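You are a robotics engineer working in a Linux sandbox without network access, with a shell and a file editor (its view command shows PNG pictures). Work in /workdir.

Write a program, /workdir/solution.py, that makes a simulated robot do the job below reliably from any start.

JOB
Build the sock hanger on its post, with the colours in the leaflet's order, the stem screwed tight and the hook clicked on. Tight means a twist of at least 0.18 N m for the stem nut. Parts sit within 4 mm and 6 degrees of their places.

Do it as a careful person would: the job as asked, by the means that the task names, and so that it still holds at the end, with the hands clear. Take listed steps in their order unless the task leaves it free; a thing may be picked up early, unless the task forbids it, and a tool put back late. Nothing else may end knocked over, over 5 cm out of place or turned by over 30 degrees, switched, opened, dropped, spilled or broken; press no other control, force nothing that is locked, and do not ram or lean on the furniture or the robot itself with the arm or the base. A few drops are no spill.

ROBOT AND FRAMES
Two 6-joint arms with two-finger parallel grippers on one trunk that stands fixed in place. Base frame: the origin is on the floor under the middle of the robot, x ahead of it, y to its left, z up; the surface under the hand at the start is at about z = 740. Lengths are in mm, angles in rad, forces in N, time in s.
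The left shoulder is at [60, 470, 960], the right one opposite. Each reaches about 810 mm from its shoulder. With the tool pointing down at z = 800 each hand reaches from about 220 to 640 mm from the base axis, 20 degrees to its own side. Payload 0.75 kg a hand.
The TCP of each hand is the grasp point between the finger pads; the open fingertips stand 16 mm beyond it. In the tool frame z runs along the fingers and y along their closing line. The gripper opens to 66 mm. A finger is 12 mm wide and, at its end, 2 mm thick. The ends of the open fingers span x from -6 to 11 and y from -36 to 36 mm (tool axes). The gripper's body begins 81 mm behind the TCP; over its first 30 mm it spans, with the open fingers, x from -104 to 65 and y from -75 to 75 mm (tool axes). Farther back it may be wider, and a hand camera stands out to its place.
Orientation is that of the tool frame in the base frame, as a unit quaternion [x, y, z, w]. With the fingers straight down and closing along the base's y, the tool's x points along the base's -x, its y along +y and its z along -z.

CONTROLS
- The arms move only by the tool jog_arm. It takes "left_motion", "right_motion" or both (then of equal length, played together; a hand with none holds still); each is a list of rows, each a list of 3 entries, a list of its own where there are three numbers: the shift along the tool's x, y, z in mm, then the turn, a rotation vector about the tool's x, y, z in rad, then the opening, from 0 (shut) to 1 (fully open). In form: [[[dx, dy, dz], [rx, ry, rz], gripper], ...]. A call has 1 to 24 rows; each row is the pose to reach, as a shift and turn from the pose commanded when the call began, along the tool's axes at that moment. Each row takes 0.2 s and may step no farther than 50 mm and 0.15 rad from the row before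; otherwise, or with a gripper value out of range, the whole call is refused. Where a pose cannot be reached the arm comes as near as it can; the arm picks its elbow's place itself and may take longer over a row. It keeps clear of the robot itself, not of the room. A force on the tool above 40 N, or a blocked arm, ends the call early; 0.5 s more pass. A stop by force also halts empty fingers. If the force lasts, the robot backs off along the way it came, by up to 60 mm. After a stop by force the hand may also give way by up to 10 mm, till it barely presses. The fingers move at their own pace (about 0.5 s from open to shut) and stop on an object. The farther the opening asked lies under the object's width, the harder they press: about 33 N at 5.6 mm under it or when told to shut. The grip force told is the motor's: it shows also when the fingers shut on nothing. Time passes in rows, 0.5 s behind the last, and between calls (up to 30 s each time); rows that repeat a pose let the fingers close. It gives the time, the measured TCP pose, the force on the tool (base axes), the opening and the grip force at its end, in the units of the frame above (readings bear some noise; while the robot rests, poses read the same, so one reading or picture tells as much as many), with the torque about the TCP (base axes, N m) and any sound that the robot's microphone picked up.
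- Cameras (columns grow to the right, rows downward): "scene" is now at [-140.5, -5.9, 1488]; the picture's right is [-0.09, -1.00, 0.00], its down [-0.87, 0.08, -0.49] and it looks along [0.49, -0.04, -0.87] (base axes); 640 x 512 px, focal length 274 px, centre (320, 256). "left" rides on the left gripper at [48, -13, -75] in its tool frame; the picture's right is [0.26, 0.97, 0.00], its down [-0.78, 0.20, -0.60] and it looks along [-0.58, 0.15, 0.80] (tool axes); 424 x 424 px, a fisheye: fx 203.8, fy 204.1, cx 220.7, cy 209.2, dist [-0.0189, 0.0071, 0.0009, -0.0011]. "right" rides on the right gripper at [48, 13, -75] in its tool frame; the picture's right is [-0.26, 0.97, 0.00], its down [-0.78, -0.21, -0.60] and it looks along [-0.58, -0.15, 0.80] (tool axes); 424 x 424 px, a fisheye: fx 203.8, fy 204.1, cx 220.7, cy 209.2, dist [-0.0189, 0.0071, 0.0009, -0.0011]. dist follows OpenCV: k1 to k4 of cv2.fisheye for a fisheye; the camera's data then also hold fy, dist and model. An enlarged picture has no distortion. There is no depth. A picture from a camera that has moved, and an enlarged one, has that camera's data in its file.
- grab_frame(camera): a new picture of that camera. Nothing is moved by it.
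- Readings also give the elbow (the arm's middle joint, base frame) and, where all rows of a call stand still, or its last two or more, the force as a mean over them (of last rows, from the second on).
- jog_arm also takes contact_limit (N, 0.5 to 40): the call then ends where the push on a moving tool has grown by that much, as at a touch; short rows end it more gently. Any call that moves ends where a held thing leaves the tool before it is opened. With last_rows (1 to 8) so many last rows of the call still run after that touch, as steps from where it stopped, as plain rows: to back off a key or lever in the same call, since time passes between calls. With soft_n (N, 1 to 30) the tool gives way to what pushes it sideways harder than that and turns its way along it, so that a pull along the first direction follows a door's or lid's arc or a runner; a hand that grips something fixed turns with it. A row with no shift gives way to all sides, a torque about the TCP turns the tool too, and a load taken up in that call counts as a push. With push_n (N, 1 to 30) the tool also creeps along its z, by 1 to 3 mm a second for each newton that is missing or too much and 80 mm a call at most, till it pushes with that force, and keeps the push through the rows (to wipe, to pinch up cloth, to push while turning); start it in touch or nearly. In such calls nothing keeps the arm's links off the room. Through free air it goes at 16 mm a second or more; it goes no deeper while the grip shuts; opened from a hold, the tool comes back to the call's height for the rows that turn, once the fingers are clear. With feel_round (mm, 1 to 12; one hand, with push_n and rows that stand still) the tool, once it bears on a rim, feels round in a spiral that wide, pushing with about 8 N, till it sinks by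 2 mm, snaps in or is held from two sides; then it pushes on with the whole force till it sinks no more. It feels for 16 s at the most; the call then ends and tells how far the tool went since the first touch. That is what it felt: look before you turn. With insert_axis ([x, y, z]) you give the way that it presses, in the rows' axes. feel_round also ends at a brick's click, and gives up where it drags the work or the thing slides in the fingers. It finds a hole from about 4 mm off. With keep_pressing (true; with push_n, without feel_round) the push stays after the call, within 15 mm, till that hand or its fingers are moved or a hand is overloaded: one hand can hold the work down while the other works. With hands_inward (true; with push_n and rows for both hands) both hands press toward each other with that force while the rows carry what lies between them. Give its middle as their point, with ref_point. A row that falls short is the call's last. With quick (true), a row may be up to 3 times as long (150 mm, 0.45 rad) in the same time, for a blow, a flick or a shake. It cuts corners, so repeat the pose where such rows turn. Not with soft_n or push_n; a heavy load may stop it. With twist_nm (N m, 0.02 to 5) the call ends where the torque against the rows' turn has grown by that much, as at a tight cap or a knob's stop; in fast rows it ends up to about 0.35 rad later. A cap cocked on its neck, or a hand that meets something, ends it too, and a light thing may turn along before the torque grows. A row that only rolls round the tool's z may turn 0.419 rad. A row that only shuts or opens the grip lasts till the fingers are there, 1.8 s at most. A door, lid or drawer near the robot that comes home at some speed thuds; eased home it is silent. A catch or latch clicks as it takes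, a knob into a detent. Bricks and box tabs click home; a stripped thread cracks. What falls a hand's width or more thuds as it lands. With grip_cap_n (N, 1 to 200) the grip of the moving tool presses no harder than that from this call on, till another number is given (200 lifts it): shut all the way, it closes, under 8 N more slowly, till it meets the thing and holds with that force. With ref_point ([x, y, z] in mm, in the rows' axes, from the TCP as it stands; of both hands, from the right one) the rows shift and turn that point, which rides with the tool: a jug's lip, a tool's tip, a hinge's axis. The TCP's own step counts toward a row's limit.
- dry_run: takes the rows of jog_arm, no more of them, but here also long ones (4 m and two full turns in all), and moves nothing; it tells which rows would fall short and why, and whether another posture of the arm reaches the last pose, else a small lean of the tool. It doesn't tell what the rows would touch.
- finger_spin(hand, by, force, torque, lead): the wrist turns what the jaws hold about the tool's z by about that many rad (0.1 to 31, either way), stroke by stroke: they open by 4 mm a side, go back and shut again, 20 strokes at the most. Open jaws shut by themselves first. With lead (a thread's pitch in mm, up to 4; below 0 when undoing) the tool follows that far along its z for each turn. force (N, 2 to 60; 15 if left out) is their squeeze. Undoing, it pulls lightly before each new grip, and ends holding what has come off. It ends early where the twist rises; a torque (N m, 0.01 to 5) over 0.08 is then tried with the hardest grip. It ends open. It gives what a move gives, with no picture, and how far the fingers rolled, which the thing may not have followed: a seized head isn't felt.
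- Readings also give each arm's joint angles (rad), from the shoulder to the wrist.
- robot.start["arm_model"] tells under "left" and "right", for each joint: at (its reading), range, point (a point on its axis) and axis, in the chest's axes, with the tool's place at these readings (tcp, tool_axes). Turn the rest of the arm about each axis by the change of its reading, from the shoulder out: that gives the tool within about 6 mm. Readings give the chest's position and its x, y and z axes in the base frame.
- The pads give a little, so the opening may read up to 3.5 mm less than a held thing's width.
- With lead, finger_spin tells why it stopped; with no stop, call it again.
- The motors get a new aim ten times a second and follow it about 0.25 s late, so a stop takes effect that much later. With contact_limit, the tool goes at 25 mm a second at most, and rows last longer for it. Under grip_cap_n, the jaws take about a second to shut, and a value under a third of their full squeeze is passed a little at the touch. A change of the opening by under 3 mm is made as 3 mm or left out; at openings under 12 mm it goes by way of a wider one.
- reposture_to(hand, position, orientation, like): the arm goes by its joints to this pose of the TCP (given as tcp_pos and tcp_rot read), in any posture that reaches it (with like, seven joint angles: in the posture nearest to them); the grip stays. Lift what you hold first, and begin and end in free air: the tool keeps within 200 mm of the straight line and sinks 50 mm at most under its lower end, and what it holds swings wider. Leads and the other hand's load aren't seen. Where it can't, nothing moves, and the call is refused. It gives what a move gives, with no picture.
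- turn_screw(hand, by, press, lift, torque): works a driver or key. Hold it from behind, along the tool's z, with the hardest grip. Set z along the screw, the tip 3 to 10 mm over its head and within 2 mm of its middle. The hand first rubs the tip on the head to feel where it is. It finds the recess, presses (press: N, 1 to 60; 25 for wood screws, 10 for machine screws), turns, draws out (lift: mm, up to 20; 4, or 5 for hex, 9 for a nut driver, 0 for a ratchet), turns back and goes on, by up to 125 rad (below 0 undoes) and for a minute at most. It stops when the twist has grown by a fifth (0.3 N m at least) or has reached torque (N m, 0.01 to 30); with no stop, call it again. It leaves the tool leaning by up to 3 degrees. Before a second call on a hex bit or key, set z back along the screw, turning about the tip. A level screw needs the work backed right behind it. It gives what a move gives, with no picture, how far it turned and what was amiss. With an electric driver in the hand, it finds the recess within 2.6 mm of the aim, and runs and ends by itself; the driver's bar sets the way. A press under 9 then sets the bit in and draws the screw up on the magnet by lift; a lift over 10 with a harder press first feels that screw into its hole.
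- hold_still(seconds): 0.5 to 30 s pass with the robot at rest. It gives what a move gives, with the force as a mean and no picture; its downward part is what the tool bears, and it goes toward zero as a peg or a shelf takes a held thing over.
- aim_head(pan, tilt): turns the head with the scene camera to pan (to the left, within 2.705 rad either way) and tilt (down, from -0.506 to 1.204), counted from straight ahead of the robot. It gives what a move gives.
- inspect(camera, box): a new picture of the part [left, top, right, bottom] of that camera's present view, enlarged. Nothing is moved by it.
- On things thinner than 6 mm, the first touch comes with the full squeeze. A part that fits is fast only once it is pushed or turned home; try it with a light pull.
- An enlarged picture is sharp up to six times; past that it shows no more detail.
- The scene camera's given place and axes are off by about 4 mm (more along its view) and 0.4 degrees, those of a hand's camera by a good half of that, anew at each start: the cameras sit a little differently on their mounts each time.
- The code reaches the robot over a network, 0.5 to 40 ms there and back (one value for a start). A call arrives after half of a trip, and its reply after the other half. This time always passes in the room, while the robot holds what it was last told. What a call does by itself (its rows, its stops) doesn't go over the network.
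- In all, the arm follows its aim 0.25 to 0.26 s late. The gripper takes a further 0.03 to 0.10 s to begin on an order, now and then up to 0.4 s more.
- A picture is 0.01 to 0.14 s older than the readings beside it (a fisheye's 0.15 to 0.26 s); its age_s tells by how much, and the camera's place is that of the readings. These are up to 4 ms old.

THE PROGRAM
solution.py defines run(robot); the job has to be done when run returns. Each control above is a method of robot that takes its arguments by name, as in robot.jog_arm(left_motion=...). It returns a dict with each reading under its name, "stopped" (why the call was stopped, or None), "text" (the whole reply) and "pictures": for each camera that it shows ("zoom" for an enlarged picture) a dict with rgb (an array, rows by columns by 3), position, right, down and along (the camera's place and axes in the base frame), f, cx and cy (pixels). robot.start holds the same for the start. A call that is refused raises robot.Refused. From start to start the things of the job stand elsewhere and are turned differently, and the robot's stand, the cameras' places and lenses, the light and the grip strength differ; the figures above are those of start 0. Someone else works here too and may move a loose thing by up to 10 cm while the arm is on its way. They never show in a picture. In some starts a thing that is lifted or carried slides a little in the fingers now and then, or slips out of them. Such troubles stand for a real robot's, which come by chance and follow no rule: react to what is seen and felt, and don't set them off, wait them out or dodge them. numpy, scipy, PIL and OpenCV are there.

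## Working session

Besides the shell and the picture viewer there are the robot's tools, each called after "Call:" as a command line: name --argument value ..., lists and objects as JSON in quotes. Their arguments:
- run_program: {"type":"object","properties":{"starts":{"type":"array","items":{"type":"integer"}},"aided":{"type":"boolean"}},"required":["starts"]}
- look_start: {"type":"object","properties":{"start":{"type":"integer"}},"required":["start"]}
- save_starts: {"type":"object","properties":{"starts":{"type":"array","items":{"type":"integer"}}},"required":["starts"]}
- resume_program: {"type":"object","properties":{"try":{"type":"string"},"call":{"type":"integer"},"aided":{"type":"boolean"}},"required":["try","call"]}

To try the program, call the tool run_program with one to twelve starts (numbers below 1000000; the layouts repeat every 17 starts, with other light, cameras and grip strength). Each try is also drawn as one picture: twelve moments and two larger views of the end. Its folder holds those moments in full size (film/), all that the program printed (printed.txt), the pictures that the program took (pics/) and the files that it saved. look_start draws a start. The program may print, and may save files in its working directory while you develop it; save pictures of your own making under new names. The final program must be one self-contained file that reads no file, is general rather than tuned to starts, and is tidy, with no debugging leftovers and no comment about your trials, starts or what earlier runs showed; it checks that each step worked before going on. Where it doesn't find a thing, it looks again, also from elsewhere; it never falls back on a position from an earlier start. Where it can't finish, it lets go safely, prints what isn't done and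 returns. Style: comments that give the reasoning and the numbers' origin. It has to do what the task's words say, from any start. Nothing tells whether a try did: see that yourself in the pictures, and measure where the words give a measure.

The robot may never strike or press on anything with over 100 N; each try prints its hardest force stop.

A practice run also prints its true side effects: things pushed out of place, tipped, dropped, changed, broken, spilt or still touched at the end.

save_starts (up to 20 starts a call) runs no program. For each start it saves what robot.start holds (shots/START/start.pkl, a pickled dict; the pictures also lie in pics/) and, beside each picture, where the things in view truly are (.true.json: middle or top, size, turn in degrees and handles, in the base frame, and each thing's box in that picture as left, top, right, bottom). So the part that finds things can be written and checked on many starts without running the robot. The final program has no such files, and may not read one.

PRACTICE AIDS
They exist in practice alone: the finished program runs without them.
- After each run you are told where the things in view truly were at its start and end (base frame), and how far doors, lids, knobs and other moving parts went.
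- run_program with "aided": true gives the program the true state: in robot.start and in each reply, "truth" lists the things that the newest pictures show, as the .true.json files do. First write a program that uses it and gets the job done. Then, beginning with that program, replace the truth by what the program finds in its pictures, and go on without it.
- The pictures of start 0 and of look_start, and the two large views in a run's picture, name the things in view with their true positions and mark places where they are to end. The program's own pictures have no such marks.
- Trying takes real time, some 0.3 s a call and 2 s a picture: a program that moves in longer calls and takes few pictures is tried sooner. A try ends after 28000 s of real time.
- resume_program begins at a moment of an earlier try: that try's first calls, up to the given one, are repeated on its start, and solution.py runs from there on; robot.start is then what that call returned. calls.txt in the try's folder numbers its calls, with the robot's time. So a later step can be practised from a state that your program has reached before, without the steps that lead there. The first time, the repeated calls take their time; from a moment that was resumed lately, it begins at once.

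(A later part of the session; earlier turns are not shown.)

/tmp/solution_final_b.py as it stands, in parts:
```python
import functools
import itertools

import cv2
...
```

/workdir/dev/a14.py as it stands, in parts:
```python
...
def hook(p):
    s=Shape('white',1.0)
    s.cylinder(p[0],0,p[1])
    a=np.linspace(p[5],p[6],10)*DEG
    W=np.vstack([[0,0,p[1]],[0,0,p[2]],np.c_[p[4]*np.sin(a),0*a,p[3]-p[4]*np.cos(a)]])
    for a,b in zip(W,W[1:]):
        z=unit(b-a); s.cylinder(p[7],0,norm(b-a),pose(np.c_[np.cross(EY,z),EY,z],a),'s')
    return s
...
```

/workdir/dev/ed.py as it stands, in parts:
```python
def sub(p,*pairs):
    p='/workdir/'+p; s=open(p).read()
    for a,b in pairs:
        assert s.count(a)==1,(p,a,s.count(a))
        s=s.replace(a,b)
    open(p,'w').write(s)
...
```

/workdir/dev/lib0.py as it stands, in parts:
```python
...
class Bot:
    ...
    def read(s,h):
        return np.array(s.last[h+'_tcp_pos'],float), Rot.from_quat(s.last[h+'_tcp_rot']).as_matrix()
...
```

```bash
cd /workdir && cat dev/build.py; sed -n 40,330p solution.py
```

```text
# build.py [extra files]: the development build; build.py final: the program as handed in
import glob, sys
final = sys.argv[1:] == ['final']
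files = sorted(glob.glob('/workdir/src/[a-y]_*.py')) + ([] if final else sys.argv[1:] or ['/workdir/dev/spy.py'])
text = ''.join(open(f).read() for f in files)
if final:
    text = ''.join(line for line in text.splitlines(True) if not line.rstrip().endswith('# DEV'))
open('/workdir/solution.py', 'w').write(text)
compile(text, 'solution.py', 'exec')
def polar(r, angle, z=0.0):
    return np.array([r * np.cos(angle), r * np.sin(angle), z])


def shift(x=0.0, y=0.0, z=0.0):
    T = np.eye(4)
    T[:3, 3] = x, y, z
    return T


def rot(axis, angle):
    T = np.zeros(np.shape(angle) + (4, 4)) + np.eye(4)
    i, j = (axis + 1) % 3, (axis + 2) % 3
    T[..., i, i] = T[..., j, j] = np.cos(angle)
    T[..., j, i] = np.sin(angle)
    T[..., i, j] = -T[..., j, i]
    return T


def rot_x(angle):
    return rot(0, angle)


def rot_y(angle):
    return rot(1, angle)


def rot_z(angle):
    return rot(2, angle)


def pose(R, p):
    T = np.eye(4)
    T[:3, :3], T[:3, 3] = R, p
    return T


def inv(T):
    return np.linalg.inv(T)


def apply(T, P):
    move = T[:3, 3] if T.ndim == 2 else T[..., None, :3, 3]
    return np.asarray(P, float) @ np.swapaxes(T[..., :3, :3], -1, -2) + move


def rotvec(T):
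    return Rotation.from_matrix(T[:3, :3]).as_rotvec()


def rotmat(v):
    return cv2.Rodrigues(np.array(v, float))[0]


def nudged(T, d, centre=None):
    """T shifted by d[:3] and turned by d[3:] about a centre (its own origin), in the outer axes."""
    R, centre = rotmat(d[3:]), T[:3, 3] if centre is None else centre
    return pose(R @ T[:3, :3], centre + R @ (T[:3, 3] - centre) + d[:3])


def gap(A, B):
    """The nudge that takes pose A to pose B."""
    return np.r_[B[:3, 3] - A[:3, 3], rotvec(B @ inv(A))]


def angle_between(a, b):
    return float(np.arccos(np.clip(unit(a) @ unit(b), -1, 1)))


# ---------------------------------------------------------------------------
# Shapes: convex solids (for hiding and clearance) with the edges that a camera sees
# ---------------------------------------------------------------------------

CREASE, OUTLINE, HOLE = 0, 1, 2


class Shape:
    def __init__(self, colour, spacing=1.5, halo=1.0):
        self.colour, self.spacing = colour, spacing
        self.halo = halo                      # margin by which it hides what lies behind it
        self.solids = []                      # planes (normal, offset): inside is n.x <= offset
        self.sharp = np.zeros((0, 9))         # point, tangent, way into a hole (zero if none)
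        self.round = np.zeros((0, 7))         # axis point, axis, radius: outline depends on the view
        self.eased = np.zeros((0, 13))        # rounded edge: as round, with the two faces' normals
        self.corners = np.zeros((0, 3))
        self.hulls = []
        self.painted = None                   # how many of the solids have the colour, if not all
        # A glossy face seen at a glance (under this sine) mirrors the room: the colour ends where it begins.
        self.glance = self.top_glance = 0.2

    def _along(self, a, b):
        n = max(2, int(norm(b - a) / self.spacing))
        return a + np.outer(np.linspace(0, 1, n + 2)[1:-1], b - a), np.tile(unit(b - a), (n, 1))

    def line(self, a, b, into=(0, 0, 0)):
        P, T = self._along(np.asarray(a, float), np.asarray(b, float))
        self.sharp = np.vstack([self.sharp, np.c_[P, T, np.tile(into, (len(P), 1))]])
        return self

    def ring(self, r, z, frame=np.eye(4), hole=False):
        a = np.linspace(0, 2 * np.pi, max(12, int(2 * np.pi * r / self.spacing)), endpoint=False)
        out = np.c_[np.cos(a), np.sin(a), 0 * a]
        R = frame[:3, :3].T
        rows = np.c_[apply(frame, r * out + z * EZ), np.cross(EZ, out) @ R, -out @ R * hole]
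        self.sharp = np.vstack([self.sharp, rows])
        return self

    def solid(self, points):
        hull = ConvexHull(np.asarray(points, float))
        self.hulls.append(hull)
        self.solids.append(np.unique(hull.equations.round(5), axis=0) * [1, 1, 1, -1])
        self.corners = np.vstack([self.corners, hull.points])
        return self

    def prism(self, outline, z0, z1, frame=np.eye(4), edges="bts"):
        """A convex prism; edges names those to be seen: bottom, top, sides."""
        low, high = (apply(frame, np.c_[outline, np.full(len(outline), z)]) for z in (z0, z1))
        for i in range(len(low)):
            for key, a, b in (("b", low[i - 1], low[i]), ("t", high[i - 1], high[i]),
                              ("s", low[i], high[i])):
                if key in edges:
                    self.line(a, b)
        return self.solid(np.vstack([low, high]))

    def box(self, x, y, z, frame=np.eye(4), edges="bts"):
        outline = [(x[0], y[0]), (x[1], y[0]), (x[1], y[1]), (x[0], y[1])]
        return self.prism(outline, z[0], z[1], frame, edges)

    def rounded_box(self, x, y, z, r, open_end=None):
        """A box with edges rounded by r; the face (axis, 0 or 1) named open_end has no edges."""
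        ends = np.array([x, y, z], float) + [r, -r]
        points = []
        for index in itertools.product((0, 1), repeat=3):
            corner, normals = ends[(0, 1, 2), index], np.diag(2.0 * np.array(index) - 1)
            points += list(corner + r * normals)
            for k in range(3):
                faces = [(j, index[j]) for j in range(3) if j != k]
                if index[k] == 0 and open_end not in faces:
                    P, T = self._along(corner, corner + np.eye(3)[k] * (ends[k, 1] - ends[k, 0]))
                    rest = np.r_[r, normals[faces[0][0]], normals[faces[1][0]]]
                    self.eased = np.vstack([self.eased, np.c_[P, T, np.tile(rest, (len(P), 1))]])
        return self.solid(points)

    def rod(self, a, b, r):
        P, T = self._along(np.asarray(a, float), np.asarray(b, float))
        self.round = np.vstack([self.round, np.c_[P, T, np.full(len(P), r)]])
        return self

    def cylinder(self, r, z0, z1, frame=np.eye(4), edges="bts"):
        self.prism(polygon(20, r), z0, z1, frame, "")
        for key, z in (("b", z0), ("t", z1)):
            if key in edges:
                self.ring(r, z, frame)
        if "s" in edges:
            self.rod(apply(frame, z0 * EZ), apply(frame, z1 * EZ), r)
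        return self

    def skin(self):
        """Points on the surface, 3 mm apart near the origin and sparser farther out."""
        cloud = [self.corners]
        for hull in self.hulls:
            for a, b, c in hull.points[hull.simplices]:
                n = min(24, int(max(norm(b - a), norm(c - a), norm(c - b)) / 3) + 1)
                i, j = np.triu_indices(n + 1)
                cloud.append(a + np.outer(j / n, b - a) + np.outer(i / n, c - b))
        cloud = np.vstack(cloud)
        cell = 3 * 2 ** np.floor(np.log2(1 + np.linalg.norm(cloud, axis=1, keepdims=True) / 25))
        first = np.unique(np.c_[np.floor(cloud / cell), cell], axis=0, return_index=True)[1]
        return np.vstack([cloud[first], self.corners[::max(1, len(self.corners) // 100)]])

    def distance(self, P, most):
        """How far the points (a column each) lie outside the shape at least; most for those far from it."""
        far = np.full(P.shape[1], most, np.float32)
        for hull, planes in zip(self.hulls, self.solids):
            low, high = np.float32([hull.min_bound, hull.max_bound])[..., None]
            boxed = np.sqrt((np.maximum(np.maximum(low - P, P - high), 0) ** 2).sum(0))
            near = np.nonzero(boxed < far)[0]
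            outside = (np.float32(planes[:, :3]) @ P[:, near] - np.float32(planes[:, 3:])).max(0)
            far[near] = np.minimum(far[near], np.where(boxed[near] > 0, np.maximum(outside, boxed[near]), outside))
        return far

    def blocks(self, eye, P, grow=0.0, beyond=False):
        """Which sight lines from eye to the points meet the shape; or, going on beyond them, its colour."""
        hit = np.zeros(len(P), bool)
        for planes in self.solids[:self.painted if beyond else None]:
            room = planes[:, 3] + grow - planes[:, :3] @ eye
            rate = (P - eye) @ planes[:, :3].T
            t = room / np.where(np.abs(rate) < 1e-9, 1e-9, rate)
            enter = np.where(rate <= -1e-9, t, 0).max(1)
            leave = np.where(rate > -1e-9, t, np.inf).min(1)
            # A camera is not hidden by its own housing.
            hit |= (enter < (leave if beyond else np.minimum(leave, 1))) & (room.min() < 0)
        return hit

    def edges(self, eye):
        """Edge points seen from eye: place, way across the edge (outward), and kind."""
        C, A, r = self.round[:, :3], self.round[:, 3:6], self.round[:, 6:]
        to_eye = eye - C - A * ((eye - C) * A).sum(1, keepdims=True)
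        k = np.minimum(r / np.maximum(np.linalg.norm(to_eye, axis=1, keepdims=True), 1e-6), 0.9)
        near, side = C + r * k * unit(to_eye), r * np.sqrt(1 - k * k) * np.cross(A, unit(to_eye))
        faces = self.eased[:, 7:].reshape(-1, 2, 3)
        facing = (faces * unit(eye - self.eased[:, None, :3])).sum(2, keepdims=True)
        coloured = facing > np.where(faces[..., 2:] > 0, self.top_glance, self.glance)
        E, faces, facing, coloured = (rows[coloured.any((1, 2))] for rows in (self.eased, faces, facing, coloured))
        share = np.where(facing.prod(1, keepdims=True) < 0, np.abs(facing[:, ::-1]), 1)
        P = np.vstack([self.sharp[:, :3], near + side, near - side,
                       E[:, :3] + E[:, 6:7] * unit((faces * share).sum(1))])
        tangent = np.vstack([self.sharp[:, 3:6], A, A, E[:, 3:6]])
        into, mirror = np.zeros((2, len(P), 3))
        into[:len(self.sharp)] = self.sharp[:, 6:]
        mirror[len(P) - len(E):] = (faces * ((facing > 0) & ~coloured)).sum(1)
        across = np.cross(tangent, unit(P - eye))
        seen = ~self.blocks(eye, P, -0.15) & (np.linalg.norm(across, axis=1) > 0.1)
        P, across, into, mirror = P[seen], unit(across[seen]), into[seen], mirror[seen]
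        ahead, behind = (self.blocks(eye, P + s * across, beyond=True) for s in (0.7, -0.7))
        kind = np.where(into.any(1), HOLE, np.where((ahead != behind) | mirror.any(1), OUTLINE, CREASE))
        turn = np.where((into - mirror).any(1), (across * (into - mirror)).sum(1) > 0, ahead)
        return P, np.where(turn[:, None], -across, across), kind


def polygon(n, r, start=0.0):
    a = start + np.arange(n) * 2 * np.pi / n
    return r * np.c_[np.cos(a), np.sin(a)]


# ---------------------------------------------------------------------------
# Pictures
# ---------------------------------------------------------------------------

# Chroma (ln R/G, ln B/G) is left alone by shading, while sheen and overexposure pale it. So
# each colour is a line from pale to deep, sampled from pictures in many lights.
CHROMA = {"blue": [(-0.03, 0.17), (-0.52, 0.42), (-1.0, 0.65)],
          "teal": [(-0.28, -0.06), (-1.6, 0.0)],
          "green": [(-0.15, -0.3), (-0.55, -0.58), (-0.9, -0.9)],
          "yellow": [(0.02, -0.52), (0.1, -0.85), (0.24, -1.2), (0.2, -2.0)],
          "pink": [(0.22, 0.06), (0.5, 0.22), (0.85, 0.15)],
          "white": [(-0.02, 0.02), (0.09, -0.14)],
          "wood": [(0.06, -0.28), (0.25, -0.38), (0.48, -0.66)],
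          "brick": [(0.36, -0.24), (0.7, -0.35)]}
CHROMA_STEP, CHROMA_ZERO = 0.02, 100


def chroma_tables():
    """For each colour, its share of every chroma: the nearer its line, the larger."""
    grid = (np.stack(np.meshgrid(*[np.arange(160)] * 2), -1) - CHROMA_ZERO) * CHROMA_STEP
    pull = {}
    for name, line in CHROMA.items():
        line, far = np.array(line), []
        for a, b in zip(line, line[1:]):
            t = np.clip((grid - a) @ (b - a) / ((b - a) @ (b - a)), 0, 1)
            far.append(((grid - a - t[..., None] * (b - a)) ** 2).sum(2))
        pull[name] = 1 / (np.min(far, 0) + 0.04 ** 2) ** 2
    return {name: (p / sum(pull.values())).astype(np.float32) for name, p in pull.items()}


CHROMA_TABLES = chroma_tables()


class View:
    """A distortion-free picture; camera is its pose (right, down, along) in the frame in use."""

    def __init__(self, picture):
        self.rgb = np.asarray(picture["rgb"], np.float32)
        self.f = float(picture["f"])
        self.centre = np.array([picture["cx"], picture["cy"]], float) - 0.5
        axes = np.array([picture[k] for k in ("right", "down", "along")], float).T
        self.camera = pose(Rotation.from_matrix(axes).as_matrix(), picture["position"])
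        self.size = np.array(self.rgb.shape[1::-1])
        self.smooth = cv2.GaussianBlur(self.rgb, (0, 0), 0.9)
        self.hiders = []                      # the gripper that carries the camera
        self._likeness = {}

    def project(self, P):
        Q = apply(inv(self.camera), P)
        return self.f * Q[..., :2] / np.maximum(Q[..., 2:], 1e-3) + self.centre

    def on_level(self, uv, z):
        """Where the pixels' sight lines meet the level z."""
        flat = (np.asarray(uv, float) - self.centre) / self.f
        way = np.concatenate([flat, np.ones_like(flat[..., :1])], -1) @ self.camera[:3, :3].T
        return self.camera[:3, 3] + way * (z - self.camera[2, 3]) / way[..., 2:]

    def inside(self, uv, margin=3):
        return ((uv >= margin) & (uv < self.size - 1 - margin)).all(-1)

    def covered(self, things):
        """Per pixel, 1 where one of these (shape, pose) shows."""
        mask = np.zeros(self.rgb.shape[:2], np.float32)
        for shape, T in things + self.hiders:
            for hull in shape.hulls:
```

```bash
cd /workdir && sed -n '/^def search(/,/^# Arm kinematics/p' solution.py; grep -v "# DEV" src/f_survey.py
```

```text
def search(shape, rests, views, hiders, area, holder=None, count=4):
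    """Fits of a shape that lies somewhere in an area (x and y ranges), the best first.

    rests are the ways it can lie: (pose, turns about the vertical). For each, the pictures are
    laid flat at its height and matched with its outline from above, at 2 mm a pixel. holder is a
    shape that it stands in.
    """
    grid = np.stack(np.meshgrid(*[np.arange(*ends, 2.0) for ends in area]), -1)
    # What is hidden counts a little for the shape, which may well go on behind it.
    likes = [np.where(view.covered(hiders), np.float32(0.2), view.likeness(shape.colour)) for view in views]
    hulls, fits = shape.hulls[:shape.painted], []
    for rest, turns in rests:
        body = apply(rest, np.vstack([hull.points for hull in hulls]))
        middle = (body.min(0) + body.max(0)) / 2
        points = np.dstack([grid, np.full(grid.shape[:2], middle[2])])
        plan = np.max([sample(like, view.project(points)) * view.inside(view.project(points))
                       for view, like in zip(views, likes)], 0)
        n = int(np.linalg.norm((body - middle)[:, :2], axis=1).max() / 2) + 8
        poses, matches = [rot_z(turn) @ shift(*-middle[:2]) @ rest for turn in turns], []
        for T in poses:
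            inner = np.zeros((2 * n + 1, 2 * n + 1), np.uint8)
            for hull in hulls:
                corners = (apply(T, hull.points)[:, :2] / 2 + n).round().astype(np.int32)
                cv2.fillConvexPoly(inner, cv2.convexHull(corners), 1)
            band = cv2.dilate(inner, np.ones((13, 13))) - cv2.dilate(inner, np.ones((5, 5)))
            matches.append(cv2.filter2D(plan, -1, inner / inner.sum() - 0.8 * band / band.sum(),
                                        borderType=cv2.BORDER_CONSTANT))
        matches = np.array(matches)
        for _ in range(count):
            k, v, u = np.unravel_index(matches.argmax(), matches.shape)
            if matches[k, v, u] < 0.25:
                break
            # Near this place, only the same thing turned well away is worth another try.
            alike = np.abs(wrap(np.array(turns) - turns[k])) < 50 * DEG
            matches[alike, max(v - n // 2, 0):v + n // 2, max(u - n // 2, 0):u + n // 2] = 0
            guess = shift(*grid[v, u]) @ poses[k]
            view = min(views, key=lambda w: np.abs(w.project(points[v, u]) / w.size - 0.5).max())
            # One picture hardly tells height and tilt, so these are kept as they are in that rest.
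            cov = spread([8, 8, 0.5], [0.5, 0.5, 8], shift(*points[v, u]), guess[:3, 3])
            around = hiders + ([(holder, guess)] if holder else [])
            fits.append(locate(shape, guess, cov, [view], around, 12, 1, (6, 3, 2, 1.2)))
    return sorted(fits, key=lambda fit: -fit.score)


# ---------------------------------------------------------------------------
# Arm kinematics; the lengths follow from the joint points in robot.start["arm_model"]


# ---------------------------------------------------------------------------
# Finding the things from the head, reading the leaflet, calibrating the arms
# ---------------------------------------------------------------------------

WORK_AREA = ((200, 860), (-640, 640))     # as far as the hands can reach
FOUND = 0.5                               # true fits score 0.6 to 0.8, false ones under 0.45
FAINT = 0.36                              # white on white scores from 0.4, and 0.2 where it is lost


def head_views(world):
    """Enlarged pictures from the head that cover the work area."""
    for hand in world.hands:
        world.park(hand)
    return [world.look(list(itertools.product((240, 800), (y - 240, y + 240), (TABLE, 830))), 0)
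            for y in (-350, 0, 350)]


def overviews(world):
    """Sets of pictures of the table: from the head, then from each free hand over its own side."""
    yield head_views(world)
    for hand, (x, y) in itertools.product(world.hands, ((300, 420), (480, 420), (300, 200), (450, 230))):
        spot = np.array([x + 70, -y * hand.side, TABLE])
        T = tool_at([x, spot[1], 1000], heading(spot - shoulder(hand.side)), 20 * DEG)
        if hand.load is None and hand.room(T) > 0.05:
            world.go(hand, T)
            yield [hand.look(spot + list(itertools.product((-130, 130), (-150, 150), [0])), 0)]
            world.park(hand)


def sighting(world, thing, views):
    """The pose at which these views show a thing; None if they do not.

    What is known hides it, but for the racks and their other colours: those may have gone with it.
    """
    known = [other for other in world.things[1:] if (other is not thing or thing.mounted) and other.T is not None]
    hiders = [(other.shape, other.T) for other in known
              if other.shape is thing.shape or not (other.racked and thing.racked)]
    # It can be neither where its twin is nor under the leaflet, though much there looks like it.
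    taken = [(other.shape, other.T) for other in known if other.shape in (thing.shape, LEAFLET)]
    area = np.array(WORK_AREA)
    if world.post.T is not None:
        area[1] = np.clip(area[1], *world.post.T[1, 3] + np.array([-1, 1]) * (TABLE_SIDE - 15))
    for fit in search(thing.shape, thing.rests, views, hiders + [hand.gripper for hand in world.hands], area,
                      RACK if thing.racked else None):
        if fit.score > FOUND and clearance(apply(fit.T, thing.shape.skin)[None], 0, taken)[0] > -3:
            return fit.T
    return None


def find(world, thing, *view_sets):
    """Look for a thing all over the table: in the views at hand, then in new ones from elsewhere."""
    for views in itertools.chain(view_sets, overviews(world)):
        T = sighting(world, thing, views)
        if T is not None:
            return world.move(thing, T)
    thing.T = None
    raise Trouble(f"the {thing.name} is not in sight")


def find_leaflet(world, hub):
    """The leaflet is the big white sheet behind the hub. Returns its pose and a close picture."""
    whole = View(world.link.ask("grab_frame", camera="scene")["pictures"]["scene"])
    sheet = np.array(list(itertools.product(np.arange(-30, 330, 24), np.arange(-240, 241, 24), [0])))
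    on = (np.abs(sheet[:, 0] - 150) < 150) & (np.abs(sheet[:, 1]) < 212)
    feet = np.array(list(itertools.product(np.arange(170, 500, 8), np.arange(-300, 301, 8), [0])))
    feet = feet + [*hub[:2, 3], TABLE]
    white = sample(whole.likeness("white"), whole.project(feet[:, None] + apply(LEAFLET_LEAN, sheet)))
    T = shift(*feet[np.argmax(white[:, on].mean(1) - white[:, ~on].mean(1))]) @ LEAFLET_LEAN
    view = world.look(apply(T, LEAFLET.corners), 10)
    fit = refine(LEAFLET, T, spread([10, 10, 4], [1, 2, 6]), [view], sigmas=(16, 8, 4, 2, 1.2))
    if fit.score < FOUND:
        raise Trouble("the leaflet is not in sight")
    return fit.T, view


def read_leaflet(view, T):
    """The colours in the order of the steps, each with the heading of its two sockets.

    Steps 2 to 5 each show their part in the panel's corner; the view from above shows the star,
    its top being the side away from the robot. The places are in mm on the sheet.
    """
    def colours(patches):
        tints = []
        for patch in patches:
            L = np.log(sample(view.rgb, view.project(apply(T, patch))[None])[0] + 6)
            chroma = L[:, ::2] - L[:, 1:2]
            tint = chroma - np.median(chroma, 0)          # against the paper round the print
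            tints.append(unit(np.linalg.norm(tint, axis=1) @ tint))
        match = np.array(tints) @ unit([CHROMA[colour][1] for colour in COLOURS]).T
        order = max(itertools.permutations(range(4)), key=lambda order: match[range(4), order].sum())
        if match[range(4), order].min() < 0.6:
            raise Trouble("the leaflet's colours cannot be made out")
        return [COLOURS[k] for k in order]

    square = np.array(list(itertools.product(np.arange(-7, 7.1, 0.7), np.arange(-9, 9.1, 0.7), [0])))
    steps = colours([square + place for place in ((260, 9, 0), (260, -92, 0), (260, -193, 0), (173, 111, 0))])
    ray = np.array(list(itertools.product(np.r_[-33:-13, 14:34], np.arange(-4.5, 4.6, 0.5), [0])))
    star = colours([apply(shift(44, -101) @ rot_z(k * 45 * DEG), ray) for k in range(4)])
    return [(colour, star.index(colour) * 45 * DEG) for colour in steps]


def fit_errors(hands, seen_from, hub):
    """The arms' errors and the hub's place that make all sightings of the hub agree."""
    def errors(x, hand):
        return x[3:].reshape(2, -1)[hands.index(hand)] * ERROR_SIZES

    def hub_at(x):
        return shift(*x[:2]) @ hub @ rot_z(x[2] * DEG)

    def misses(x):
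        # A sighting is good to about 0.4 mm and 0.2 degrees.
        return np.concatenate([x[3:], x[:3] / 20] + [
            gap(hub_at(x), hand.true_camera(q, given, errors(x, hand)) @ seen) / np.repeat([0.4, 0.2 * DEG], 3)
            for hand, q, given, seen in seen_from])

    start = np.concatenate([np.zeros(3)] + [hand.errors / ERROR_SIZES for hand in hands])
    x = least_squares(misses, start, loss="soft_l1").x
    for hand in hands:
        hand.errors = errors(x, hand)
    return hub_at(x)


def seat_camera(hand):
    """Where the hand's camera sees its own fingertips tells how it sits on its mount."""
    tips = fingertip_shape(hand.width)
    view = hand.look(apply(hand.at, tips.corners), 8)
    view.hiders = []
    fit = locate(tips, hand.at, spread(2.5, 0.1), [view], reach=8)
    if fit.score > FOUND:
        hand.seat[:3] = (hand.at - fit.T)[:3, 3] @ view.camera[:3, :3]


def calibrate(world, hub):
    """Each hand looks at the hub from several sides. Returns the hub's pose as both agree on it."""
    seen_from = []
    for hand in world.hands:
        towards, count = heading(hub[:3, 3] - shoulder(hand.side)), 0
        for turn, lean, back, up in ((0, 20, 90, 85), (45, 30, 60, 80), (-45, 30, 60, 80), (0, 35, 50, 75),
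                                     (0, 5, 130, 70), (25, 15, 180, 95), (-20, 20, 110, 90), (0, 10, 170, 110)):
            way = towards + turn * DEG * hand.side
            T = tool_at(hub[:3, 3] - polar(back, way, -up), way, lean * DEG)
            if count == 5 or hand.room(T) < 0.05:
                continue
            if not hand.seat.any():
                seat_camera(hand)
            world.go(hand, T)
            view = hand.look(apply(hub, HUB.corners), 12 if count else 35)
            fit = locate(HUB, hub, spread(15, 5), [view], [], 15 if count else 45, 2 if count else 5)
            if fit.score > FOUND:
                count += 1
                seen_from.append((hand, view.joints, view.given, inv(view.camera) @ fit.T))
                hub = fit_errors(world.hands, seen_from, hub)
        if count < 3:
            raise Trouble(f"the {hand.name} hand's camera does not find the hub")
        world.park(hand)
    return hub


def survey(world):
    """Find all things and calibrate the arms. Returns the leaflet's colours with their headings."""
    world.head_fix = np.eye(4)
    for thing in world.things[1:]:
        thing.T = None
    views = head_views(world)
    find(world, world.hub, views)
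    world.post.T = world.hub.T
    world.leaflet.T, close = find_leaflet(world, world.hub.T)
    colours = read_leaflet(close, world.leaflet.T)
    for thing in (*world.parts, world.board):
        world.move(thing, sighting(world, thing, views))
    # The head's camera sits a little off, and all that it saw is off alike.
    hub = calibrate(world, world.hub.T)
    world.head_fix = shift(*(hub - world.hub.T)[:3, 3])
    for thing in world.things[1:]:
        if thing.T is not None:
            thing.T = hub if thing.shape in (HUB, POST) else world.head_fix @ thing.T
    for thing in world.parts:
        if thing.T is None:
            find(world, thing)
    return colours
```

```bash
cd /workdir && python3 - <<'E'
exec(open('/workdir/dev/ed.py').read())
sub('src/a_geometry.py',('import functools\nimport itertools\n','''"""Builds the sock hanger on its post: eight peg arms in the leaflet's order, disc, stem nut, hook.

The fits have half a millimetre of play, while the soft arms are read several millimetres and
degrees off. So everything is placed by sight: models of the parts are fitted to the edges in
enlarged pictures, and while one hand works, the other serves as a second camera. Each step is
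checked, and taken up again from what is then seen if it has not worked.
"""
import functools
import itertools
'''))
E
python3 dev/build.py final && python3 dev/unused.py && cp solution.py /tmp/solution_final_b.py && rm -rf /tmp/src_049 && cp -r src /tmp/src_049 && head -12 solution.py
```

```text
unused: ['_']
undefined: []
long lines 0 120
[]
"""Builds the sock hanger on its post: eight peg arms in the leaflet's order, disc, stem nut, hook.

The fits have half a millimetre of play, while the soft arms are read several millimetres and
degrees off. So everything is placed by sight: models of the parts are fitted to the edges in
enlarged pictures, and while one hand works, the other serves as a second camera. Each step is
checked, and taken up again from what is then seen if it has not worked.
"""
import functools
import itertools

import cv2
import numpy as np
```

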